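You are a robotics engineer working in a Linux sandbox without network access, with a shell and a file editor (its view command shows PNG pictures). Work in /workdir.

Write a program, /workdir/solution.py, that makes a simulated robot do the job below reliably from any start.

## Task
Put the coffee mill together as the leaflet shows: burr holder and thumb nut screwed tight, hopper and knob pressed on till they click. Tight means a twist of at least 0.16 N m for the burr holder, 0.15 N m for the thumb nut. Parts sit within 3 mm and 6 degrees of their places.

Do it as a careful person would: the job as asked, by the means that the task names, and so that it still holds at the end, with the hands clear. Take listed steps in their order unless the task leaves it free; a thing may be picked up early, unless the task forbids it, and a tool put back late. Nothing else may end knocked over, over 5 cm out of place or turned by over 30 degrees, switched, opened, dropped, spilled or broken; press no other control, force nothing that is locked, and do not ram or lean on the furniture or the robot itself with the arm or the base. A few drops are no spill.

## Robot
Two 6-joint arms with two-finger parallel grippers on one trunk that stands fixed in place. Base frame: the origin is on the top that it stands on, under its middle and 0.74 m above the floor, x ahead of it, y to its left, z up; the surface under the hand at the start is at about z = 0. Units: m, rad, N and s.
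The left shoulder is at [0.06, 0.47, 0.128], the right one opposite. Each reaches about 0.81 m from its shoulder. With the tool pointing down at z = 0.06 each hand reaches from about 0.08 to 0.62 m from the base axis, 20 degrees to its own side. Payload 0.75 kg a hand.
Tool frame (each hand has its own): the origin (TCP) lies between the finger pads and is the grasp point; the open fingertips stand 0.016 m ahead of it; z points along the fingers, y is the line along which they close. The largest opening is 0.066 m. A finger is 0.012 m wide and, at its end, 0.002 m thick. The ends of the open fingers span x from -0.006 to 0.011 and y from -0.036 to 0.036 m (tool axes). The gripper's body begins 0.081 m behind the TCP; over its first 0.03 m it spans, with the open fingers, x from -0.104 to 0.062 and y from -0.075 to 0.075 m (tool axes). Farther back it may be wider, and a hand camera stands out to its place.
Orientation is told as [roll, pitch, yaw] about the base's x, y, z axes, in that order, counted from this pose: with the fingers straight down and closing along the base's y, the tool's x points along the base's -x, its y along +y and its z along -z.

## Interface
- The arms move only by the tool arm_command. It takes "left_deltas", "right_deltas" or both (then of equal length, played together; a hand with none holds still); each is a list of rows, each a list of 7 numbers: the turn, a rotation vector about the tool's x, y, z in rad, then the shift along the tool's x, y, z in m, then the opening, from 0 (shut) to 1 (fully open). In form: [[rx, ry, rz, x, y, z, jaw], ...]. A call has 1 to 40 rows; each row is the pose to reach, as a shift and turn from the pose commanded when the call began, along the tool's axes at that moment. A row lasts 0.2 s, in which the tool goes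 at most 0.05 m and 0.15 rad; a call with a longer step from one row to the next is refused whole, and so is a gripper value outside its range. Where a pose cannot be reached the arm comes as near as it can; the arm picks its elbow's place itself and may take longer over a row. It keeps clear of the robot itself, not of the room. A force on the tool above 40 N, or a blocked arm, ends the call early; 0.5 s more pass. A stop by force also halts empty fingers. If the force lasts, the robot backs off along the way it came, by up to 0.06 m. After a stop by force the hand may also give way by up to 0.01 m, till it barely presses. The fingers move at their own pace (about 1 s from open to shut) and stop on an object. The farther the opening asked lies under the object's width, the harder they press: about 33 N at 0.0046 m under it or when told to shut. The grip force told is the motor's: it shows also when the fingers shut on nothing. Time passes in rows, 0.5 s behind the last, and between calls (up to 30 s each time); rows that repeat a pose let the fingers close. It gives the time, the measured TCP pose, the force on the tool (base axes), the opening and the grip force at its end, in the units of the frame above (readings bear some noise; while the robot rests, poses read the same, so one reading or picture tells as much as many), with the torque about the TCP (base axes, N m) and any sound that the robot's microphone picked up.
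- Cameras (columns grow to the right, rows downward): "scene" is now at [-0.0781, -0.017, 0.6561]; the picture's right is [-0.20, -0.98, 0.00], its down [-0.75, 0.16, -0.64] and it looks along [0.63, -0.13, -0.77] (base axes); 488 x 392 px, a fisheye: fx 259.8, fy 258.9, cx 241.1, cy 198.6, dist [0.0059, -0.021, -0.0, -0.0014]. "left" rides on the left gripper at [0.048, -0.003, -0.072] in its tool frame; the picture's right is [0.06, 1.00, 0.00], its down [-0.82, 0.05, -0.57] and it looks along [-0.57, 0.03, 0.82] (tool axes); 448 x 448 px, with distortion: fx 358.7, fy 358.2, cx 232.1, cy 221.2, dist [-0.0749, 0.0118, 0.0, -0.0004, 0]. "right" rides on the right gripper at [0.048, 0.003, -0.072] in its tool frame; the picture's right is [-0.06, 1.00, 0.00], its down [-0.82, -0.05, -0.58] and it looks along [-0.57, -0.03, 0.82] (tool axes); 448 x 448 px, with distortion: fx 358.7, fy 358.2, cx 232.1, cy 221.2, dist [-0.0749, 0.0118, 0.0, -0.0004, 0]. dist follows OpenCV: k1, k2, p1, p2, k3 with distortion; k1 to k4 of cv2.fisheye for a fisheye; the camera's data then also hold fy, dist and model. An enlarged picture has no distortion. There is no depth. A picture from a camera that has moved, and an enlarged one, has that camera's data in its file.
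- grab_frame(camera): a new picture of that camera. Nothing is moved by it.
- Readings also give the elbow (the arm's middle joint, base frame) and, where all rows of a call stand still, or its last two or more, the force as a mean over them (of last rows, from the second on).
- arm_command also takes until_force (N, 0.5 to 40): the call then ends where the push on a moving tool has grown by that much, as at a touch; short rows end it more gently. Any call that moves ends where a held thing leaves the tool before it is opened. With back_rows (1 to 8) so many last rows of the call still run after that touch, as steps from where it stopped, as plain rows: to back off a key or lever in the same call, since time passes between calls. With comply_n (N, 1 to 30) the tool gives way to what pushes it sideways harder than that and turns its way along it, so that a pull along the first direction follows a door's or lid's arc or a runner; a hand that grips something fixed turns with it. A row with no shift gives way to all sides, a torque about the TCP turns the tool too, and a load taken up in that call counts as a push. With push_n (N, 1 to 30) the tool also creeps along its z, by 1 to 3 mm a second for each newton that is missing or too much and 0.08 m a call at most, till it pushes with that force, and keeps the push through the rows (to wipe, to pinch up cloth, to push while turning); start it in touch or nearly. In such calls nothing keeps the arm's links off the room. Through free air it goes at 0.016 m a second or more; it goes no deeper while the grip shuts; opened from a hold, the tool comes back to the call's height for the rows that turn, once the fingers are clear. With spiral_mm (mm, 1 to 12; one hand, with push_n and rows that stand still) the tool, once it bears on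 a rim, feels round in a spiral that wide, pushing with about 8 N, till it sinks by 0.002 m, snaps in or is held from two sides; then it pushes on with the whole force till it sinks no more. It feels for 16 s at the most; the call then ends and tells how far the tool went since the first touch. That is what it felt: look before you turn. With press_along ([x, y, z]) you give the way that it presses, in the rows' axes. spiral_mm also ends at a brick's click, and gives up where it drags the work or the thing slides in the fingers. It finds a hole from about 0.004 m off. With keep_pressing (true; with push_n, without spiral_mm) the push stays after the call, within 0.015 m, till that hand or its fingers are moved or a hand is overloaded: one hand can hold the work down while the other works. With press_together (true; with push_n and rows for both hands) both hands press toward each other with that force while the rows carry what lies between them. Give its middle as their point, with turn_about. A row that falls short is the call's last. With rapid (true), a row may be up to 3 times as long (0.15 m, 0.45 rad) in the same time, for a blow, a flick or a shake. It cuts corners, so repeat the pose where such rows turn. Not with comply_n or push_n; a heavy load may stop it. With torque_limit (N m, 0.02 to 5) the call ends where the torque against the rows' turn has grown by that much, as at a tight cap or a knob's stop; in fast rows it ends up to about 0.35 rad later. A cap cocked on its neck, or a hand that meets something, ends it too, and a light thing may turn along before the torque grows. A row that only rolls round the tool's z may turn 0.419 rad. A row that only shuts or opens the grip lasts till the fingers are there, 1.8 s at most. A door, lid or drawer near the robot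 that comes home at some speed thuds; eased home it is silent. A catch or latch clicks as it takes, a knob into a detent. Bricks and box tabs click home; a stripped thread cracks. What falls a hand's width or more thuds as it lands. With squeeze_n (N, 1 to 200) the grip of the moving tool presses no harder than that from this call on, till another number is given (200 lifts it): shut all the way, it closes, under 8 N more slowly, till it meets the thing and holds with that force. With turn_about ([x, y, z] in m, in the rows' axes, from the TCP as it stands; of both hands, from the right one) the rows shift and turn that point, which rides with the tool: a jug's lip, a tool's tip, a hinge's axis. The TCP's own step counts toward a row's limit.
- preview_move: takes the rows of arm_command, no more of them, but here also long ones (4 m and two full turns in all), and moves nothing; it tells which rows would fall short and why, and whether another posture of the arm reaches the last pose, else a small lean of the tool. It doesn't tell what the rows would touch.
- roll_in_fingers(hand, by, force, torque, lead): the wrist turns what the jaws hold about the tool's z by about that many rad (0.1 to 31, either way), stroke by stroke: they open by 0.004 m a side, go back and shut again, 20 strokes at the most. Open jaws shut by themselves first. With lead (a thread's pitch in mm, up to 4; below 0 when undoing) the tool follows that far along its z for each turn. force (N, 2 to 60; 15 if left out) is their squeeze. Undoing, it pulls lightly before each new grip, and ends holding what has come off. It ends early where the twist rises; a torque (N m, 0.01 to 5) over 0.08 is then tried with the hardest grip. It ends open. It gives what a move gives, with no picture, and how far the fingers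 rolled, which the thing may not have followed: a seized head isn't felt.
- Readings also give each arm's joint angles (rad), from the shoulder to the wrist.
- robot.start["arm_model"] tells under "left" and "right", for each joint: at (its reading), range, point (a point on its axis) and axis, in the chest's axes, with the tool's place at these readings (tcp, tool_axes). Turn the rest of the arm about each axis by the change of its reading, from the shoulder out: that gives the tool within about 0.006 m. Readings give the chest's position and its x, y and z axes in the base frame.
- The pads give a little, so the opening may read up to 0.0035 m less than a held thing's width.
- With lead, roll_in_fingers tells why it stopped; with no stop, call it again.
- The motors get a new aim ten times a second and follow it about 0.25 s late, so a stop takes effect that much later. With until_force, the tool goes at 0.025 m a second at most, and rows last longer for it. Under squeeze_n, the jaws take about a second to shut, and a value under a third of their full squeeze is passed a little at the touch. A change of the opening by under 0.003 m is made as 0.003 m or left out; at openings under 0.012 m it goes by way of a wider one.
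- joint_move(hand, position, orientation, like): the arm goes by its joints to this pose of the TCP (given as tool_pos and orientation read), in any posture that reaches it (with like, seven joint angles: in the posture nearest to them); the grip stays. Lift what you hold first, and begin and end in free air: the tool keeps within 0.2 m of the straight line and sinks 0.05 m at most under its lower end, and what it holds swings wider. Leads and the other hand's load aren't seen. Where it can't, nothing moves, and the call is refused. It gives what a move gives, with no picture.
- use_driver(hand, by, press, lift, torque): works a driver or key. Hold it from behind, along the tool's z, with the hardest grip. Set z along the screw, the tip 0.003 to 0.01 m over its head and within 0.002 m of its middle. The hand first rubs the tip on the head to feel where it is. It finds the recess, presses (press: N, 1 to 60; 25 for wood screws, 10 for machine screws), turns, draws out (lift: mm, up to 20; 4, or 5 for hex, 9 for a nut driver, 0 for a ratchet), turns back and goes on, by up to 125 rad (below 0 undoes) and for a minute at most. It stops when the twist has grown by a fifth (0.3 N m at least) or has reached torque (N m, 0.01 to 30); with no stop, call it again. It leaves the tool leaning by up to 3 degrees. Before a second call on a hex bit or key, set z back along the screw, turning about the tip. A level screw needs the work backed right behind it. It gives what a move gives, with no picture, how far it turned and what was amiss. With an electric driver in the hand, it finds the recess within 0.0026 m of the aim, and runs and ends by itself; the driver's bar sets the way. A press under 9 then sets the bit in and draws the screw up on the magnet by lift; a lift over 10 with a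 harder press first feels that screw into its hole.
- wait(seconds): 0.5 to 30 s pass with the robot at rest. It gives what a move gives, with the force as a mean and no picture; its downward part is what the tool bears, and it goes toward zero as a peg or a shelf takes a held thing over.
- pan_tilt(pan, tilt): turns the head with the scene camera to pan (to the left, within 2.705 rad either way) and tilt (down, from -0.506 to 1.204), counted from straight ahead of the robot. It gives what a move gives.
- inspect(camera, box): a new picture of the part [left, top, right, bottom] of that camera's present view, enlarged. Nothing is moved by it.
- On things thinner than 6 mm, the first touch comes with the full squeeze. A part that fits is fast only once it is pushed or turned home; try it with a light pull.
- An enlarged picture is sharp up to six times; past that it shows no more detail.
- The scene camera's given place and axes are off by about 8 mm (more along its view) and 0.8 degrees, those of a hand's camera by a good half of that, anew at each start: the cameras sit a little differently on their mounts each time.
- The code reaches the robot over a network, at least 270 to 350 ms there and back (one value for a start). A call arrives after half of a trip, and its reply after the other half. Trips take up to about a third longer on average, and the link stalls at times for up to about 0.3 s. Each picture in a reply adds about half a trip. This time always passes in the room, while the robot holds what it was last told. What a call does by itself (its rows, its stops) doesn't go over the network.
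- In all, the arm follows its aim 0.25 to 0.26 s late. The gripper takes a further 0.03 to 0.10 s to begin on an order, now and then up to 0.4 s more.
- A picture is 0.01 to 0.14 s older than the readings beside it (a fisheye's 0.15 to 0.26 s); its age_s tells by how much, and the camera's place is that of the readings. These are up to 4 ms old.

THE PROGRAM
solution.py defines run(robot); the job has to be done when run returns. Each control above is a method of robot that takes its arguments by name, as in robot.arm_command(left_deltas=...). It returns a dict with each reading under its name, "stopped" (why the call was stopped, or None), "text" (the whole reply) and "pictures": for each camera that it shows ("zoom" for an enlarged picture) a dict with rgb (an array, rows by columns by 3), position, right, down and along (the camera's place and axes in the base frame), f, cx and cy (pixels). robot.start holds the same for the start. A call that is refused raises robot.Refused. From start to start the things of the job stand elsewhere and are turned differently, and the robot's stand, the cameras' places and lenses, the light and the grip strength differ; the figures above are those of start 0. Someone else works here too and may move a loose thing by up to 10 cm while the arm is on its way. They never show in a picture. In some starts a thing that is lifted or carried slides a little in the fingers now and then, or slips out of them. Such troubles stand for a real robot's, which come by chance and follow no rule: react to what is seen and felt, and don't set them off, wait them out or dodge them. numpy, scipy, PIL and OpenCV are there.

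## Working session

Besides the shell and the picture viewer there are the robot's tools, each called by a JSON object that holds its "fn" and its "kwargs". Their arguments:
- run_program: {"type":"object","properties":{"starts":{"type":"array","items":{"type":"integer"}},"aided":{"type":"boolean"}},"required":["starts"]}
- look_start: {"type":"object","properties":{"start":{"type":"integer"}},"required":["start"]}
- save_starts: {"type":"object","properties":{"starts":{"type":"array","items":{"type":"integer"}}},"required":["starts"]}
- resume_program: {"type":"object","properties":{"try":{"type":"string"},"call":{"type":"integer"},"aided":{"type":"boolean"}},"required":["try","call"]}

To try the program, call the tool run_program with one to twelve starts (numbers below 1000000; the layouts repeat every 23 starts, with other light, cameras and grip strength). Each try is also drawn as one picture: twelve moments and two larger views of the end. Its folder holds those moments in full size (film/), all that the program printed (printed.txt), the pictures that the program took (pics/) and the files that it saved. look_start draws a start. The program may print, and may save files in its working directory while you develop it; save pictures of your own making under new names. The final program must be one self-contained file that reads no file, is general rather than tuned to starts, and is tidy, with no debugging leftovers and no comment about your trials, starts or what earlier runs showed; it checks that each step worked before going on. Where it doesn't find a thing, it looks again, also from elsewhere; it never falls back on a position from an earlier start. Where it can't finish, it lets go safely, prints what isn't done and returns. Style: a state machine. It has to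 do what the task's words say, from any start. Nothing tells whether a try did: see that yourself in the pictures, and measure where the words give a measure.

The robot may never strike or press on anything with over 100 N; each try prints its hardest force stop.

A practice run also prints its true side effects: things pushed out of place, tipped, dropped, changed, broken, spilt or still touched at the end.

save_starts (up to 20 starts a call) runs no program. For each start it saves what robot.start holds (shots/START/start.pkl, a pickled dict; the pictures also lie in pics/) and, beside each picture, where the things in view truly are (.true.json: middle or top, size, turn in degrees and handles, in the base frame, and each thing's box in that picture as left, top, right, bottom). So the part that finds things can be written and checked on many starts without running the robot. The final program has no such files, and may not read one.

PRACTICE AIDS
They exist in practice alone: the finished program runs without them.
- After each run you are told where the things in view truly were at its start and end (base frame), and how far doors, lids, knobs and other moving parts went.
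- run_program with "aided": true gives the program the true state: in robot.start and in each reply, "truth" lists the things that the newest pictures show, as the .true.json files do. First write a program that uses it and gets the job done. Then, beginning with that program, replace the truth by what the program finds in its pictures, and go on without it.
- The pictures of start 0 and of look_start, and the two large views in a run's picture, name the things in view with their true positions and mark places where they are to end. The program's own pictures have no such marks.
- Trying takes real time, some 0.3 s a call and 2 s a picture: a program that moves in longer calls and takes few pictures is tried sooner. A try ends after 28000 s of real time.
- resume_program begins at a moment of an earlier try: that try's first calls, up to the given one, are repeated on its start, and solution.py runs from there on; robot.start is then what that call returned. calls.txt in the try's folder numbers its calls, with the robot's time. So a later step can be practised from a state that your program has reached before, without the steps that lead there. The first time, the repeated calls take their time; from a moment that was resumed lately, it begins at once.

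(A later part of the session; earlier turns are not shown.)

```bash
cd /workdir; cat src/10_geometry.py src/20_shapes.py
```

```text
from contextlib import suppress
from dataclasses import dataclass
from enum import Enum
from functools import cached_property
from itertools import combinations, product

import cv2
import numpy as np
from scipy.spatial import ConvexHull, cKDTree
from scipy.spatial.transform import Rotation

MM = 1e-3
DEG = np.pi / 180
UP = np.array([0.0, 0.0, 1.0])
FINGERS_DOWN = np.diag([-1.0, 1.0, -1.0])


class Trouble(Exception):
    """A step did not work out."""


# ---------------------------------------------------------------- geometry

def unit(v):
    v = np.asarray(v, float)
    return v / np.maximum(np.linalg.norm(v, axis=-1, keepdims=True), 1e-12)


def turn(vector):
    return Rotation.from_rotvec(np.asarray(vector, float)).as_matrix()


def turn_vector(R):
    return Rotation.from_matrix(R).as_rotvec()


def about_z(angle):
    return turn([0, 0, angle])


def wrap(angle, period=2 * np.pi):
    return (angle + period / 2) % period - period / 2


def bearing(v):
    return np.arctan2(v[1], v[0])


def level(angle):
    return np.array([np.cos(angle), np.sin(angle), 0.0])


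def between(p, q, step):
    return np.linspace(p, q, int(np.linalg.norm(q - p) / step) + 2)


def turn_between(a, b):
    axis = np.cross(a, b)
    return turn(unit(axis) * np.arctan2(np.linalg.norm(axis), np.dot(a, b)))


class Pose:
    def __init__(self, R=np.eye(3), p=(0, 0, 0)):
        self.R, self.p = np.array(R, float), np.array(p, float)

    def __matmul__(self, other):
        return Pose(self.R @ other.R, self.world(other.p))

    def inverse(self):
        return Pose(self.R.T, -self.p @ self.R)

    def world(self, points):
        return np.asarray(points) @ self.R.T + self.p

    def local(self, points):
        return (np.asarray(points) - self.p) @ self.R

    def shifted(self, by):
        return Pose(self.R, self.p + by)

    def towards(self, other, share):
        return Pose(turn(share * turn_vector(other.R @ self.R.T)) @ self.R, self.p + share * (other.p - self.p))

    def upright(self):
        return Pose(turn_between(self.axis, UP) @ self.R, self.p)

    @property
    def axis(self):
        return self.R[:, 2]

    @property
    def yaw(self):
        return bearing(self.R[:, 0])

    @property
    def lean(self):
        return np.arccos(np.clip(self.R[2, 2], -1, 1))


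def hand_pose(point, yaw, pitch=0.0):
    """Fingers down, or raised by pitch towards yaw; the camera is on the side opposite to yaw."""
    return Pose(about_z(yaw) @ turn([0, -pitch, 0]) @ FINGERS_DOWN, point)


def level_pose(point, yaw, roll):
    """Fingers level and pointing towards yaw; without roll they close sideways and the camera is below."""
    return hand_pose(point, yaw, np.pi / 2) @ Pose(about_z(roll))


# ------------------------------------------------- shapes (given in mm)

def circle(r, z, step):
    """Points on a level circle, and its tangents there."""
    a = np.linspace(0, 2 * np.pi, max(10, int(2 * np.pi * r / step)), endpoint=False)
    return np.c_[r * np.cos(a), r * np.sin(a), z + 0 * a], np.c_[-np.sin(a), np.cos(a), 0 * a]


class Shape:
    """A thing's edges, the solids that hide edges and a cloud of points on it, with z up from its foot."""

    def __init__(self, waves=0.0):
        self.rings, self.cones, self.lines, self.faces, self.hulls = [], [], [], [], []
        self.cloud = np.zeros((0, 3))
        self.waves = waves * MM  # how far the edges of its underside stray from being round

    def lathe(self, profile, edges=(), below=(), x=0.0):
        """A turned body: its profile as (radius, height), the corners that show as edges, and those seen from below."""
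        profile, at = np.array(profile, float) * MM, np.array([x * MM, 0, 0])
        self.rings += [(at, *profile[i], i in below) for i in edges + below]
        for a, b in zip(profile[:-1], profile[1:]):
            self.faces.append((at, *a, *b))
            if b[1] - a[1] > 2 * MM:
                self.cones.append((at, *a, *b))
            for r, z in between(a, b, 7 * MM):
                self.cloud = np.vstack([self.cloud, at + circle(r, z, 7 * MM)[0]])
        return self

    def path(self, points):
        points = np.array(points, float) * MM
        self.lines += list(zip(points[:-1], points[1:]))
        return self

    def fourfold(self, points):
        """A path and its mirror images in x and y."""
        for signs in ((1, 1, 1), (1, -1, 1), (-1, 1, 1), (-1, -1, 1)):
            self.path(np.multiply(points, signs))
        return self

    def hull(self, points):
        points = np.array(points, float) * MM
        self.hulls.append(np.unique(ConvexHull(points).equations.round(7), axis=0))
        self.cloud = np.vstack([self.cloud] + [between(p, q, 10 * MM) for p, q in combinations(points, 2)])
        return self

    def box(self, xs, ys, zs, edges=True):
        self.hull([(x, y, z) for x in xs for y in ys for z in zs])
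        if edges:
            corners = [(xs[0], ys[0]), (xs[1], ys[0]), (xs[1], ys[1]), (xs[0], ys[1])]
            for z in zs:
                self.path([(*c, z) for c in corners + corners[:1]])
            for c in corners:
                self.path([(*c, z) for z in zs])
        return self

    def outline(self, eye, step):
        """Points along the edges as seen from eye, and their tangents."""
        points, tangents, lines = [np.zeros((0, 3))], [np.zeros((0, 3))], list(self.lines)
        for at, r, z, from_below in self.rings:
            if eye[2] < z or not from_below:
                ring, along = circle(r, z, step)
                points.append(at + ring)
                tangents.append(along)
        for at, r0, z0, r1, z1 in self.cones:
            d = eye - at
            c = (r0 + (r1 - r0) * (d[2] - z0) / (z1 - z0)) / max(np.hypot(d[0], d[1]), 1e-9)
            if abs(c) < 0.95:
                for a in bearing(d) + np.array([-1, 1]) * np.arccos(c):
                    lines.append((at + r0 * level(a) + z0 * UP, at + r1 * level(a) + z1 * UP))
        for p, q in lines:
            n = max(1, int(np.linalg.norm(q - p) / step))
            points.append(p + np.outer((np.arange(n) + 0.5) / n, q - p))
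            tangents.append(np.tile(unit(q - p), (n, 1)))
        return np.vstack(points), np.vstack(tangents)

    def hides(self, points, eye):
        """Which of the points this shape hides from eye."""
        far = np.linalg.norm(eye - points, axis=1)
        rays = (eye - points) / far[:, None]
        hidden, near, skin = np.zeros(len(points), bool), 0.5 * MM, 0.03 * MM
        with np.errstate(all='ignore'):
            for at, r0, z0, r1, z1 in self.faces:
                (x, y, z), (dx, dy, dz) = (points - at).T, rays.T
                if abs(z1 - z0) < 1e-6:
                    t = (z0 - z) / dz
                    r = np.hypot(x + t * dx, y + t * dy)
                    hidden |= (t > near) & (t < far) & (r > min(r0, r1)) & (r < max(r0, r1))
                    continue
                slope = (r1 - r0) / (z1 - z0)
                r, dr = r0 + slope * (z - z0) - np.sign(z1 - z0) * skin, slope * dz
                a, b, c = dx * dx + dy * dy - dr * dr, x * dx + y * dy - r * dr, x * x + y * y - r * r
                root = np.sqrt(b * b - a * c)
                for t in ((-b - root) / a, (-b + root) / a):
                    hidden |= (t > near) & (t < far) & (z + t * dz > min(z0, z1)) & (z + t * dz < max(z0, z1))
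            for planes in self.hulls:
                slope = rays @ planes[:, :3].T
                t = -(points @ planes[:, :3].T + planes[:, 3] + skin) / slope
                enter, leave = np.where(slope < 0, t, -np.inf).max(1), np.where(slope >= 0, t, np.inf).min(1)
                hidden |= (leave > enter) & (leave > 0) & (enter < far)
        return hidden


def hand_shape(opening):
    """The gripper in its tool frame; the edges are those that its own camera sees."""
    shape = Shape().box((-25, 25), (-75, 75), (-115, -81), edges=False)
    shape.box((-104, 62), (-25, 25), (-115, -81), edges=False).box((-30, 30), (-30, 30), (-200, -115), edges=False)
    for side in (-1, 1):
        def at(x, y, z):
            return x, side * (opening / MM / 2 + y), z
        shape.path([at(7.91, -0.07, 16), at(-1.91, -0.07, 16), at(-23.69, 5.99, -44)])
        shape.path([at(7.91, 2.13, 16), at(13.97, 15.01, -14)])
        shape.hull([at(x, y, 16.3) for x in (-2.2, 8.2) for y in (-0.3, 2.4)]
                   + [at(x, y, -60) for x in (-30, 24) for y in (7, 36)])
        shape.hull([at(x, y, z) for x in (-30, 32) for y in (9, 60) for z in (-81, -46)])
    return shape


OPEN_HAND = hand_shape(66 * MM)
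SHAPES = {
    'jar': Shape().lathe([(0, 0), (30, 0), (30, 7), (29.15, 7), (29.15, 58.5), (24.5, 58.5), (24.5, 71.7),
                          (21.3, 71.7), (21.3, 58.5), (0, 58.5)], edges=(1, 2, 4, 7)),
    'holder': Shape(waves=0.55)
    .lathe([(0, 13), (10.7, 13), (15.6, 13), (25.6, 13), (25.6, 0), (28.7, 0), (28.7, 13), (29.05, 13), (29.05, 17),
            (24.65, 17), (24.65, 29), (21.2, 29), (21.2, 17), (15.6, 17), (15.6, 14), (10.7, 14), (10.7, 17),
            (2.9, 17), (2.9, 23.6), (0, 23.6)], edges=(5, 8, 10, 11, 13, 16), below=(1, 2, 4))
    .fourfold([(24.26, 4.35, 17), (24.26, 4.35, 29), (20.84, 3.9, 29), (20.84, 3.9, 17)])
    .fourfold([(4, 9.9, 17), (4, 14.9, 17)]),
    'spindle': Shape().lathe([(0, 0), (12.55, 0), (12.55, 6), (11.2, 6), (5.85, 18), (5.3, 18), (5.3, 57.9),
                              (0, 57.9)], edges=(1, 2, 4, 6))
    .box((-3.4, 3.4), (-3.4, 3.4), (57.9, 70)).lathe([(2.9, 70), (2.9, 82), (1.9, 83), (0, 83)], edges=(2,)),
    'ring': Shape().lathe([(13.8, 0), (18.5, 0), (19.5, 2), (19.5, 22), (13.6, 22), (9.05, 16.2), (13.8, 0)],
                          edges=(1, 3, 4, 5), below=(0,))
    .fourfold([(19.2, 3.3, 11.1), (23.75, 3.3, 11.1), (23.75, 3.3, 3), (23.75, 1.75, 0), (23.75, 0, 0)])
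    .fourfold([(23.75, 3.3, 11.1), (23.75, 0, 11.1)])
    .box((19, 23.75), (-3.3, 3.3), (3, 11.1), edges=False).box((-23.75, -19), (-3.3, 3.3), (3, 11.1), edges=False),
    'hopper': Shape().lathe([(25.7, 0), (29.15, 0), (29.15, 50), (25.7, 50), (25.7, 0)], edges=(1, 2, 3), below=(0,))
    .lathe([(6.5, 42), (10.3, 42), (10.3, 50), (6.5, 50), (6.5, 42)], edges=(2, 3), below=(0, 1)),
    'crank': Shape().box((-9.5, 9.5), (-9.5, 9.5), (0, 12)).box((9.5, 70), (-5.25, 5.25), (0, 6))
    .fourfold([(0, 3.7, 12), (3.7, 3.7, 12), (3.7, 0, 12)])
    .lathe([(0, 0), (10.95, 0), (10.95, 6.2), (4.05, 6.2), (4.05, 25), (2.7, 25.9), (0, 26)], edges=(1, 2, 5), x=79.6),
    'nut': Shape().lathe([(0, 0), (11.9, 0), (11.9, 14.2), (7.9, 18), (0, 18)], edges=(1, 2, 3)),
    'knob': Shape().lathe([(0, 0), (9.9, 0), (13.8, 20.5), (13.55, 28), (8.1, 33), (0, 33)], edges=(1, 2, 3, 4)),
}
```

```bash
cd /workdir; cat src/30_belief.py
```

```text
# ------------------------------------------------- what is known of poses

def slack(across=0.0, along=0.0, lean=0.0, spin=0.0):
    """Standard deviations of a pose in mm and degrees, across and along its parent's z."""
    return np.array([across * MM, across * MM, along * MM, lean * DEG, lean * DEG, spin * DEG])


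class Frame:
    """A pose in its parent's axes. The belief holds how far it may be off."""

    def __init__(self, belief, parent, local, doubt, shape=None):
        self.belief, self.shape, self.slot = belief, shape, belief.enrol(self)
        self.place(parent, local, doubt)

    def place(self, parent, local, doubt):
        self.parent, self.value = parent, local
        self.belief.cov[self.slot, :] = self.belief.cov[:, self.slot] = 0
        self.loosen(doubt)

    def attach(self, parent, doubt):
        self.place(parent, parent.pose().inverse() @ self.pose() if parent else self.pose(), doubt)

    def loosen(self, doubt):
        self.belief.cov[self.slot, self.slot] += np.diag(np.square(doubt))

    def tie(self, local, doubt):
        """Takes in that the frame is known to lie at this pose; all that was measured with it follows."""
        information, miss = np.zeros(len(self.belief.cov)), np.zeros(len(self.belief.cov))
        information[self.slot] = 1 / np.square(doubt)
        miss[self.slot] = np.r_[local.p - self.value.p, turn_vector(local.R @ self.value.R.T)]
        self.belief.cov = self.belief.step(np.diag(information), information * miss, 0 * miss)[1]

    def pose(self):
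        return self.parent.pose() @ self.value if self.parent else self.value

    def nudge(self, step):
        self.value = Pose(turn(step[3:]) @ self.value.R, self.value.p + step[:3])

    def twists(self):
        axes = self.parent.pose().R if self.parent else np.eye(3)
        return np.block([[axes, np.cross(self.pose().p, axes.T).T], [np.zeros((3, 3)), axes]])

    def motion(self):
        """How the frame moves (shift at the base's origin, turn) with each unknown of the belief."""
        motion = self.parent.motion() if self.parent else np.zeros((6, len(self.belief.cov)))
        motion[:, self.slot] = self.twists()
        return motion


class Belief:
    """A Kalman filter over joint offsets, camera mounts and the poses of the parts."""

    def __init__(self):
        self.frames, self.cov = [], np.zeros((0, 0))

    def enrol(self, frame):
        self.frames.append(frame)
        self.cov = np.pad(self.cov, (0, 6))
        return slice(len(self.cov) - 6, len(self.cov))

    def snapshot(self):
        return [f.value for f in self.frames], self.cov.copy()

    def restore(self, snapshot):
        for frame, value in zip(self.frames, snapshot[0]):
            frame.value = value
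        self.cov = snapshot[1].copy()

    def nudge(self, step):
        for frame in self.frames:
            if step[frame.slot].any():
                frame.nudge(step[frame.slot])

    def step(self, information, pull, moved):
        """One Gauss-Newton step from the offset moved; gives the new offset and its covariance."""
        cov = np.linalg.solve(np.eye(len(self.cov)) + self.cov @ information, self.cov)
        offset = cov @ (pull + information @ moved)
        self.nudge(offset - moved)
        return offset, (cov + cov.T) / 2

    def bodies(self):
        return [f for f in self.frames if f.shape is not None]


# ------------------------------------------------------------- pictures

FINEST_PIXEL = 0.2 * MM
LEAST_AGREEMENT, GOOD_AGREEMENT, PLAIN_AGREEMENT = 0.5, 0.68, 0.86


def double_angle(normals):
    x, y = normals.T
    return np.c_[x * x - y * y, 2 * x * y].astype(np.float32)


class View:
    """One picture, taken by a camera whose pose is a frame of the belief."""

    def __init__(self, picture, camera, aim=np.eye(3)):
        self.camera, self.belief, self.aim = camera, camera.belief, Pose(aim)
        self.rgb = np.asarray(picture['rgb'])
        self.smooth = cv2.GaussianBlur(self.rgb.astype(np.float32), (0, 0), 0.8)
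        self.focal = np.array([picture['f'], picture.get('fy', picture['f'])])
        self.centre = np.array([picture['cx'], picture['cy']])
        self.dist = np.array(picture.get('dist', np.zeros(5)), float)
        self.fisheye = picture.get('model') == 'fisheye'
        self.size = np.array(self.rgb.shape[1::-1])

    def pose(self):
        return self.camera.pose() @ self.aim

    def project(self, points):
        k = self.dist
        if self.fisheye:
            r = np.maximum(np.hypot(points[:, 0], points[:, 1]), 1e-9)
            a = np.arctan2(r, points[:, 2])
            xy = points[:, :2] * (a * np.polyval([*k[3::-1], 1], a * a) / r)[:, None]
        else:
            xy = np.clip(points[:, :2] / np.maximum(points[:, 2:], 1e-4), -1.5, 1.5)
            (x, y), s = xy.T, (xy * xy).sum(1)
            xy = xy * (1 + k[0] * s + k[1] * s * s)[:, None] + np.c_[
                2 * k[2] * x * y + k[3] * (s + 2 * x * x), k[2] * (s + 2 * y * y) + 2 * k[3] * x * y]
        return xy * self.focal + self.centre

    def pixel(self, points):
        return self.project(self.pose().local(np.atleast_2d(points)))

    def on_level(self, pixels, z):
        """The points at height z that these pixels show."""
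        goal = (np.atleast_2d(pixels) - self.centre) / self.focal
        rays = np.c_[goal, np.ones(len(goal))]
        for _ in range(12):
            rays[:, :2] += goal - (self.project(rays) - self.centre) / self.focal
        pose = self.pose()
        rays = rays @ pose.R.T
        return pose.p + rays * ((z - pose.p[2]) / np.minimum(rays[:, 2:], -1e-3))

    def inside(self, pixels, margin=3):
        return np.all((pixels > margin) & (pixels < self.size - 1 - margin), axis=-1)

    def sample(self, pixels, image=None):
        pixels = pixels.astype(np.float32)
        return cv2.remap(self.smooth if image is None else image, pixels[..., 0], pixels[..., 1], cv2.INTER_LINEAR,
                         borderMode=cv2.BORDER_REPLICATE)

    def hidden(self, points, skip=None):
        eye, hidden = self.pose().p, np.zeros(len(points), bool)
        for body in self.belief.bodies():
            if body is not skip and not hidden.all():
                pose = body.pose()
                hidden[~hidden] = body.shape.hides(pose.local(points[~hidden]), pose.local(eye))
        return hidden

    def normals(self, pose, points, tangents):
        """Where these edge points of a thing at this pose lie in the picture, and the edges' normals there."""
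        pixels = self.pixel(pose.world(points))
        along = unit(self.pixel(pose.world(points + 1e-5 * tangents)) - pixels)
        return pixels, np.c_[-along[:, 1], along[:, 0]]

    def edges(self, body, spacing=4.0):
        """The body's visible edge points: in its own frame, as pixels, and their normals in the picture."""
        pose = body.pose()
        eye = pose.local(self.pose().p)
        points, tangents = body.shape.outline(eye, spacing * np.linalg.norm(eye) / self.focal[0])
        foreshortened = np.linalg.norm(np.cross(tangents, unit(points - eye)), axis=1)
        keep = self.inside(self.pixel(pose.world(points))) & (np.diff(np.ceil(np.cumsum(foreshortened)), prepend=0) > 0)
        if body is not self.camera.parent:
            keep[keep] = ~self.hidden(pose.world(points[keep]))
        return points[keep], *self.normals(pose, points[keep], tangents[keep])

    def share_shown(self, body):
        """How much of the body is in the picture and not behind another one."""
        points = body.pose().world(body.shape.cloud[::3])
        return np.mean(self.inside(self.pixel(points)) & ~self.hidden(points, body))

    def colour(self, body):
        """The median colour inside the body's outline."""
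        pose = body.pose()
        cloud = pose.world(body.shape.cloud)
        corners = self.pixel(cloud)
        pixels = np.array(list(product(*np.linspace(corners.min(0), corners.max(0), 30).T)))
        behind = self.on_level(pixels, cloud[:, 2].min() - 1 * MM)
        within = body.shape.hides(pose.local(behind), pose.local(self.pose().p))
        return np.median(self.sample(pixels[within][None])[0], axis=0)

    def nearest_edges(self, pixels, normals, reach):
        """Along each normal: how far off the nearest clear edge lies, and how clear it is (0 to 1)."""
        s = np.arange(-np.ceil(reach) - 2, np.ceil(reach) + 2.1, 0.5)
        along = np.c_[normals[:, 1], -normals[:, 0]]
        strip = sum(self.sample((pixels + k * along)[:, None] + s[:, None] * normals[:, None]) for k in (-1.3, 0, 1.3))
        slope, s = np.linalg.norm(strip[:, 2:] - strip[:, :-2], axis=2), s[1:-1]
        contrast = slope / (np.linalg.norm(strip[:, 1:-1], axis=2) + 75)
        contrast[:, [0, -1]] = 0
        contrast[:, 1:-1] *= (slope[:, 1:-1] >= slope[:, :-2]) & (slope[:, 1:-1] > slope[:, 2:])
        merit = np.minimum(contrast, 0.06) * np.exp(-0.5 * (s / (0.7 * reach)) ** 2)
        k, i = np.arange(len(pixels)), np.clip(merit.argmax(1), 1, len(s) - 2)
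        a, b, c = slope[k, i - 1], slope[k, i], slope[k, i + 1]
        offset = s[i] + 0.5 * np.clip(0.5 * (a - c) / np.minimum(a - 2 * b + c, -1e-6), -1, 1)
        return offset, np.clip((contrast[k, i] - 0.012) / 0.035, 0, 1)

    def sensitivity(self, body, points, normals):
        """How each point moves along its normal in the picture with each unknown of the belief."""
        pose = self.pose()
        pixels = self.project(pose.local(points))
        d = np.stack([((self.project(pose.local(points + 1e-5 * e)) - pixels) * normals).sum(1) / 1e-5
                      for e in np.eye(3)], 1)
        return pixels, np.c_[d, np.cross(points, d)] @ (body.motion() - self.camera.motion())

    def fit(self, bodies, start=None, reaches=(4, 3, 2, 1.5), noise=1.6):
        """Corrects the belief till the bodies' edges lie on the picture's edges."""
        belief = self.belief
        moved, cov = np.zeros(len(belief.cov)) if start is None else start, belief.cov
        for reach in reaches:
            matches = []
            for body in bodies:
                points, pixels, normals = self.edges(body)
                if len(points) >= 6:
                    offset, clear = self.nearest_edges(pixels, normals, reach)
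                    matches.append((body, points, pixels + offset[:, None] * normals, normals, clear))
            for _ in range(3 if matches else 0):
                information, pull = 0, 0
                for body, points, goals, normals, clear in matches:
                    pixels, J = self.sensitivity(body, body.pose().world(points), normals)
                    miss = ((goals - pixels) * normals).sum(1)
                    weight = clear / (1 + (miss / (0.4 * reach)) ** 2) ** 2 / noise ** 2
                    # A shape is never exact: its outline may be a little too large or shifted as a whole.
                    bias = np.c_[0.005 * ((pixels - pixels.mean(0)) * normals).sum(1), 0.25 * normals]
                    leak = np.linalg.solve(np.eye(3) + bias.T * weight @ bias, bias.T * weight)
                    gain = J.T * weight - J.T * weight @ bias @ leak
                    information, pull = information + gain @ J, pull + gain @ miss
                moved, cov = belief.step(information, pull, moved)
        belief.cov = cov

    def agreement(self, body):
        """The share of the body's visible edges that the picture shows."""
        _, pixels, normals = self.edges(body)
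        if len(pixels) < 10:
            return 0.0
        offset, clear = self.nearest_edges(pixels, normals, 2)
        eye = body.pose().local(self.pose().p)
        within = max(1.1, body.shape.waves * (eye[2] < 0) * self.focal[0] / np.linalg.norm(eye))
        return float(np.mean(np.minimum(2 * clear, 1) * (np.abs(offset) < within)))

    @cached_property
    def grain(self):
        """For each pixel, the direction of the edge there (as a doubled angle) times its clearness."""
        image = cv2.GaussianBlur(self.smooth, (0, 0), 0.7)
        gx, gy = cv2.Sobel(image, cv2.CV_32F, 1, 0) / 8, cv2.Sobel(image, cv2.CV_32F, 0, 1) / 8
        doubled = np.dstack([(gx * gx - gy * gy).sum(2), 2 * (gx * gy).sum(2)])
        power = np.linalg.norm(doubled, axis=2) + 1e-9
        gain = np.tanh(np.sqrt(power) / (np.linalg.norm(image, axis=2) + 25) / 0.05) / power
        return cv2.GaussianBlur(doubled * gain[..., None], (0, 0), 1.0)

    def strange_grain(self):
        """The grain, softened, without the things that the belief knows of."""
        us, vs = (np.arange(0, size, 4.0) for size in self.size)
        known = self.hidden(self.on_level(np.array(list(product(vs, us)))[:, ::-1], 0)).reshape(len(vs), len(us))
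        known = cv2.resize(cv2.dilate(known.astype(np.float32), np.ones((3, 3))), self.rgb.shape[1::-1])
        return cv2.GaussianBlur(self.grain, (0, 0), 1.5) * (1 - known[..., None])

    def match(self, pixels, normals, grain):
        """How well edges with these normals fit the picture, for each row of pixels."""
        found = self.sample(pixels, grain) * self.inside(pixels)[..., None]
        return np.einsum('rpk,pk->r', found, double_angle(normals)) / len(normals)

    def match_map(self, pixels, normals, radius):
        """How well edges with these normals fit the picture, for each shift up to radius."""
        a, b = (np.pad(self.grain[..., k], radius) for k in (0, 1))
        score = np.zeros((2 * radius + 1,) * 2, np.float32)
        for (u, v), (cos, sin) in zip(np.round(pixels).astype(int), double_angle(normals)):
            window = np.s_[v:v + 2 * radius + 1, u:u + 2 * radius + 1]
            score += cos * a[window] + sin * b[window]
        return score / len(pixels)

    def seek(self, body, tries=4):
        """Searches the picture for the body as far as the belief leaves open; gives the agreement found."""
        belief, start = self.belief, self.belief.snapshot()
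        points, _, normals = self.edges(body, 3.0)
        if len(points) < 10:
            return 0.0

        def middle():
            pixels, J = self.sensitivity(body, np.tile(body.pose().world(points.mean(0)), (2, 1)), np.eye(2))
            return pixels[0], J

        # The outline deforms (tried mode by mode) and shifts as a whole (searched by correlation).
        values, vectors = np.linalg.eigh(belief.cov)
        root, shift = vectors * np.sqrt(np.maximum(values, 0)), middle()[1]
        deformation = self.sensitivity(body, body.pose().world(points), normals)[1] - normals @ shift
        _, sizes, modes = np.linalg.svd(deformation @ root / np.sqrt(len(points)), full_matrices=False)
        counts, modes = np.minimum((1.4 * sizes[:3] + 0.3).astype(int), (12, 3, 1)), modes[:3] @ root.T
        rest = belief.cov - modes.T * (1 - 1 / np.maximum(counts, 1) ** 2) @ modes
        spread = shift @ rest @ shift.T + np.eye(2)
        radius = int(np.clip(3.5 * np.sqrt(np.linalg.eigvalsh(spread)[-1]), 4, 140))
        shifts = np.stack(np.meshgrid(*[np.arange(-radius, radius + 1)] * 2), -1)
        unlikely, candidates = (shifts @ np.linalg.inv(spread) * shifts).sum(-1), []
        for amounts in map(np.array, product(*(np.linspace(-2.4, 2.4, 2 * n + 1) if n else [0.0] for n in counts))):
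            if amounts @ amounts < 8:
                belief.nudge(amounts @ modes)
                _, pixels, normals = self.edges(body, 4.0)
                if len(pixels) >= 10:
                    score = self.match_map(pixels, normals, radius) - 0.004 * (unlikely + amounts @ amounts)
                    best = np.unravel_index(score.argmax(), score.shape)
                    candidates.append((score[best], amounts @ modes, shifts[best]))
                belief.restore(start)
        agreement, found = 0.0, start
        for _, step, offset in sorted(candidates, key=lambda candidate: -candidate[0])[:tries]:
            belief.nudge(step)
            goal = middle()[0] + offset
            for _ in range(2):
                now, shift = middle()
                move = rest @ shift.T @ np.linalg.solve(spread, goal - now)
                belief.nudge(move)
                step = step + move
            self.fit([body], start=step)
            agreement, found = max((agreement, found), (self.agreement(body), belief.snapshot()), key=lambda r: r[0])
            belief.restore(start)
            if agreement > PLAIN_AGREEMENT:
                break
        belief.restore(found)
        return agreement


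def picture_pose(picture):
    axes = np.c_[picture['right'], picture['down'], picture['along']]
    return Pose(Rotation.from_matrix(axes).as_matrix(), picture['position'])


class Camera(Frame):
    """A camera on its mount. carrier is what it rides on, as the robot reads it."""

    def __init__(self, belief, link, name, parent, carrier, picture, doubt):
        self.link, self.name, self.lens, self.carrier = link, name, picture, carrier
        self.nominal = carrier.inverse() @ picture_pose(picture)
        super().__init__(belief, parent, self.nominal, doubt)

    def look(self, points=None, margin=0.0):
        """A new picture; with points, enlarged to show them and a margin (m) around."""
        if points is not None:
            whole = View(self.lens, self)
            pixels, depth = whole.pixel(points), np.linalg.norm(points - self.pose().p, axis=1).min()
            scale = whole.focal[0] / depth
            share = max(*((np.ptp(pixels, axis=0) + 2 * margin * scale) / whole.size), scale * FINEST_PIXEL, 1 / 6)
            if share < 0.8:
                half = share * whole.size / 2
                middle = np.clip((pixels.min(0) + pixels.max(0)) / 2, half, whole.size - half)
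                box = [int(v) for v in (*(middle - half), *(middle + half))]
                picture = self.link.call('inspect', camera=self.name, box=box)['pictures']['zoom']
                aim = (self.carrier @ self.nominal).R.T @ picture_pose(picture).R
                return View(picture, self, aim if np.linalg.norm(turn_vector(aim)) > 0.7 * DEG else np.eye(3))
        return View(self.link.call('grab_frame', camera=self.name)['pictures'][self.name], self)
```

```bash
cd /workdir; cat src/40_arm.py
```

```text
# ------------------------------------------------------------------ arms

JOINTS = [0, 1, 3, 4, 5, 6]
FULL_OPENING = 0.066
TIP = 16 * MM
PLAY = slack(1.0, 1.6, 0.4, 0.35)
STRETCHED_ELBOW, STRAIGHT_WRIST, ROLL_RANGE = 0.33, 0.25, 2.88
STIFFNESS, WRIST_FRICTION = np.array([200, 225, 360, 50, 50, 12]), 0.04


def read_pose(reply, side):
    angles = Rotation.from_euler('xyz', reply[side + '_orientation']).as_matrix()
    return Pose(angles @ FINGERS_DOWN, reply[side + '_tool_pos'])


class Arm(Frame):
    """An arm. Its unknowns are the offsets of its joints; tool and camera hang on it as frames."""

    def __init__(self, belief, link, side):
        self.link, self.side, self.sign = link, side, 1 if side == 'left' else -1
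        model, start = link.start['arm_model'][side], link.start
        chest = Pose(np.array(start['chest axes']).T, start['chest position'])
        self.zero = np.array(model['at'])[JOINTS]
        self.limits = np.array(model['range'])[JOINTS] + [0.06, -0.06]
        self.limits[2, 0] = STRETCHED_ELBOW
        self.axes = unit(np.array(model['axis'])[JOINTS] @ chest.R.T)
        self.pivots = chest.world(np.array(model['point'])[JOINTS])
        self.home = chest @ Pose(Rotation.from_matrix(np.array(model['tool_axes']).T).as_matrix(), model['tcp'])
        self.shoulder, self.roll_sign = self.pivots[1], np.sign(self.axes[5] @ self.home.axis)
        super().__init__(belief, None, np.zeros(6), np.array([0.5, 0.6, 0.6, 1.4, 1.2, 3.0]) * DEG)
        self.read = self.aim = read_pose(start, side)
        self.q = np.array(start[side + '_joint angles'])[JOINTS]
        self.trim = np.zeros((2, 6))
        self.jaw, self.width = 1.0, start[side + '_grip_width']
        self.load, self.load_width = None, 0.0
        self.tool = Frame(belief, self, Pose(), PLAY, hand_shape(self.width))
        self.camera = Camera(belief, link, side, self.tool, self.read, start['pictures'][side], slack(4.5, 5, 0.3, 0.3))

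    def chain(self, q):
        """The joints' axes, points on them, and the tool's pose at the angles q."""
        moved, axes, pivots = Pose(), [], []
        for axis, pivot, R in zip(self.axes, self.pivots, turn(self.axes * (q - self.zero)[:, None])):
            axes.append(moved.R @ axis)
            pivots.append(moved.world(pivot))
            moved = moved @ Pose(R, pivot - R @ pivot)
        return np.array(axes), np.array(pivots), moved @ self.home

    def solve(self, goal, q):
        """The angles nearest to q that give the pose, or None."""
        for _ in range(25):
            axes, pivots, pose = self.chain(q)
            miss = np.r_[goal.p - pose.p, 0.2 * turn_vector(goal.R @ pose.R.T)]
            if np.linalg.norm(miss) < 1e-6:
                return q
            J = np.vstack([np.cross(axes, pose.p - pivots).T, 0.2 * axes.T])
            step = np.linalg.solve(J.T @ J + 1e-6 * np.eye(6), J.T @ miss)
            q = q + step / max(1.0, np.abs(step).max() / 0.4)
        return None

    def pose(self):
        return self.chain(self.q + self.value)[2]

    def tool_at(self, q):
        return self.chain(q + self.value)[2] @ self.tool.value

    def nudge(self, step):
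        self.value = self.value + step

    def twists(self):
        axes, pivots, _ = self.chain(self.q + self.value)
        return np.vstack([np.cross(pivots, axes).T, axes.T])

    def update(self, reply):
        """Takes in new readings. What was known of the tool's play fades as the arm moves."""
        read, told = read_pose(reply, self.side), np.array(reply[self.side + '_joint angles'])[JOINTS]
        way = np.linalg.norm(read.p - self.read.p) / 0.15 + np.linalg.norm(turn_vector(read.R @ self.read.R.T)) / 1.5
        q = self.solve(read, told)
        self.read, self.camera.carrier, self.q = read, read, told if q is None else q
        kept = np.exp(-way - 0.03 * min(way / 0.005, 1))
        self.tool.value = Pose().towards(self.tool.value, kept)
        self.belief.cov[self.tool.slot, :] *= kept
        self.belief.cov[:, self.tool.slot] *= kept
        self.tool.loosen(PLAY * np.sqrt(1 - kept ** 2))
        width = reply[self.side + '_grip_width']
        if abs(width - self.width) > 0.2 * MM:
            self.width, self.tool.shape = width, hand_shape(width)

    def angles_for(self, goal, near=None):
        """The joint readings at which the tool truly has this pose, or None where it is out of reach.

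        The wrist bends down for a tool that points down, and up for a level one.
        """
        bend = 1 if goal.axis[2] < -0.4 else -1
        if near is None:
            waist = -self.sign * bearing(goal.p - 0.2 * goal.axis - self.shoulder)
            near = np.array([waist, 0.1, 1.4, 0, 1.6, 0] if bend > 0 else [waist, -0.2, 2.6, 0, -0.85, 0])
            pose = self.chain(near)[2]
            swung = turn_between(pose.axis, goal.axis) @ pose.R
            near[5] = turn_vector(goal.R @ swung.T) @ goal.axis * self.roll_sign
        q = self.solve(goal @ self.tool.value.inverse(), near + self.value)
        if q is None:
            return None
        q = q - self.value
        fits = np.all((q > self.limits[:, 0]) & (q < self.limits[:, 1])) and bend * q[4] > STRAIGHT_WRIST
        return q if fits else None

    def reaches(self, *goals, roll=ROLL_RANGE):
        return all(q is not None and abs(q[5]) < roll for q in map(self.angles_for, goals))

    def is_level(self):
        return self.q[4] < 0

    def lag(self, q, heading):
        """How far the aim must lie off q against weight and friction, for joints that go this way (-1 to 1)."""
        _, pivots, pose = self.chain(q)
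        reach = np.linalg.norm((pose.p - 0.11 * pose.axis - pivots[1])[:2]) - 0.4
        sag = np.array([0, -20 - 60 * reach, -6.5, 0, 0, 0]) * 1e-3
        band = np.array([2.3, 16 + 36 * reach, 6.5, 2.8, 3.5, 3.2]) * 1e-3
        low, high = sag - band + self.trim[0], sag + band + self.trim[1]
        return (high + low) / 2 + heading * np.maximum(high - low, 0) / 2

    def strain(self, q, push):
        """How far the aim must lie off q for the tool to push down with this force."""
        axes, pivots, pose = self.chain(q)
        return np.cross(axes, pose.p - pivots) @ -UP * (push + min(push, 3.0)) / STIFFNESS

    def command(self, rows, aim, **options):
        """Sends rows that end at aim; gives the reason if not all of them ran."""
        reply = self.link.call('arm_command', **{self.side + '_deltas': [[*row, self.jaw] for row in rows]}, **options)
        short = 'out of reach' in reply['text'] or np.linalg.norm(turn_vector(aim.R @ self.read.R.T)) > 0.25
        self.aim, stop = aim, reply['stopped'] or short and 'it fell short'
        if stop:
            self.swing(self.q)
        if self.load and self.width < max(self.load_width - 10 * MM, 0.5 * self.load_width):
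            lost, self.load = self.load, None
            lost.upset = True
            lost.forget()
            raise Trouble(f'the {lost.name} has left the {self.side} hand')
        return stop

    def rows(self, aims):
        rows, last = [], self.aim
        for aim in aims:
            n = int(max(np.linalg.norm(aim.p - last.p) / 0.048, np.linalg.norm(turn_vector(aim.R @ last.R.T)) / 0.145))
            for k in range(n + 1):
                step = self.aim.inverse() @ last.towards(aim, (k + 1) / (n + 1))
                rows.append([*turn_vector(step.R), *step.p])
            last = aim
        return rows

    def follow(self, path, push=None, **stops):
        """Goes through these joint angles, leading each joint against its friction, and comes to rest there.

        push is the downward force to hold; None says that the way is free, so that the friction can be learnt.
        With stops (until_force), the move may end early.
        """
        aims, heading, turned = [], np.zeros(6), self.q.copy()
        DEV['q0'] = self.q.copy(), self.aim  #DEV
        for i, q in enumerate(path):
            ahead = path[min(i + 1, len(path) - 1)] - turned
            heading = np.where(np.abs(ahead) > 0.6e-3, np.sign(ahead), heading)
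            turned = np.where(np.abs(ahead) > 0.6e-3, q, turned)
            aims.append(self.chain(q + self.lag(q, heading) + self.strain(q, push or 0))[2])
        aims += [aims[-1]] * 2 + [self.chain(q + self.lag(q, 0) + self.strain(q, push or 0))[2]]
        while aims:
            n = next((k for k in range(1, len(aims)) if np.linalg.norm(turn_vector(aims[k].R @ self.aim.R.T)) > 2.8),
                     len(aims))
            while n > 1 and len(self.rows(aims[:n])) > 40:
                n = min(n - 1, 36)
            stop = self.command(self.rows(aims[:n]), aims[n - 1], **stops)
            if stop and stops:
                return
            if stop:
                raise Trouble(f'the {self.side} arm did not get there: {stop}')
            aims = aims[n:]
        dev_follow(self, path, heading, push)  #DEV
        if push is None:
            self.trim[(heading > 0).astype(int), range(6)] += 0.4 * np.abs(heading) * np.clip(q - self.q, -6e-3, 6e-3)
            self.trim = np.clip(self.trim, -8e-3, 8e-3)

    def line(self, start, q, goal, step):
        """Joint angles along a straight way from the pose start (at q) to goal."""
        end = self.angles_for(goal)
        if end is None:
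            raise Trouble(f'the {self.side} hand cannot reach {np.round(goal.p, 3)}')
        roll = (end[5] - q[5]) * self.roll_sign
        unrolled = goal @ Pose(about_z(-roll))
        angle = np.linalg.norm(turn_vector(unrolled.R @ start.R.T)) + abs(roll)
        n = int(max(np.linalg.norm(goal.p - start.p) / step, angle / 0.12)) + 1
        path = []
        for k in range(1, n + 1):
            guess = q + (end - q) / (n + 1 - k)
            found = self.angles_for(start.towards(unrolled, k / n) @ Pose(about_z(k / n * roll)), guess)
            q = guess if found is None else found
            path.append(q)
        return path

    def path(self, goals, step):
        """Joint angles along straight lines through these true poses, easing in at the end."""
        path, start, q = [], self.tool.pose(), self.q
        for goal in goals:
            path += self.line(start, q, goal, step)
            start, q = goal, path[-1]
        if len(path) > 3:
            path[-1:] = [path[-2] + (path[-1] - path[-2]) * share for share in (0.65, 0.92, 1.0)]
        return path

    def go(self, goal, step=0.015, push=None, **stops):
        self.follow(self.path([goal], step), push, **stops)

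    def settle(self, goal, within=0.7 * MM):
        """Corrects the tool's pose till it is as near to goal as asked."""
        for _ in range(3):
            miss = goal.inverse() @ self.tool.pose()
            if np.linalg.norm(miss.p * [1, 1, 0.6]) < within and np.linalg.norm(turn_vector(miss.R)) < 0.7 * DEG:
                break
            self.go(goal)

    def press(self, force):
        """Stays where it is and pushes down with this force."""
        self.follow([self.q] * 2, force)

    def roll(self, angle, rate=0.4, limit=None):
        """Turns the wrist alone, clockwise as seen from behind; tells whether it has met the torque limit."""
        rows, options = int(abs(angle) / rate) + 1, {'torque_limit': limit} if limit else {}
        for steps in np.array_split(np.full(rows, angle / rows), int(max(abs(angle) / 3.0, rows / 38)) + 1):
            turns = np.cumsum([*steps, 0])
            stop = self.command([[0, 0, a, 0, 0, 0] for a in turns], self.aim @ Pose(about_z(turns[-1])), **options)
            if stop and 'torque' not in stop:
                raise Trouble(f'the {self.side} wrist did not turn: {stop}')
            if stop or limit and np.sign(angle) * self.twist() > limit + WRIST_FRICTION:
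                return True
        return False

    @property
    def rolled(self):
        """How far the wrist stands turned clockwise from its middle."""
        return self.roll_sign * self.q[5]

    def swing(self, q):
        """Goes by the joints to these angles. This also ties the aim to a known pose."""
        aim = self.chain(q + self.lag(q, 0))[2]
        self.link.call('joint_move', hand=self.side, position=list(aim.p), like=list(np.insert(q, 2, 0.0)),
                       orientation=list(Rotation.from_matrix(aim.R @ FINGERS_DOWN).as_euler('xyz')))
        self.aim = aim

    def open(self, opening):
        """Opens the fingers this wide; 0 shuts them with all their force."""
        self.jaw = float(np.clip(opening / FULL_OPENING, 0, 1))
        self.command([[0] * 6] * 2, self.aim)

    def twist(self):
        """The torque with which the held thing resists a clockwise turn."""
        return self.link.reply[self.side + '_wrist_torque'][2]


class Link:
    """Passes calls to the robot, hands the readings to the arms and keeps what was heard."""

    def __init__(self, robot):
        self.robot, self.start, self.reply, self.arms, self.heard = robot, robot.start, robot.start, [], ''

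    def call(self, name, **arguments):
        try:
            reply = getattr(self.robot, name)(**arguments)
        except self.robot.Refused as refusal:
            raise Trouble(f'{name} was refused: {refusal}') from None
        self.heard += f" {reply['heard']}" if reply.get('heard') else ''
        if 'left_tool_pos' in reply:
            self.reply = reply
            for arm in self.arms:
                arm.update(reply)
        return reply
```

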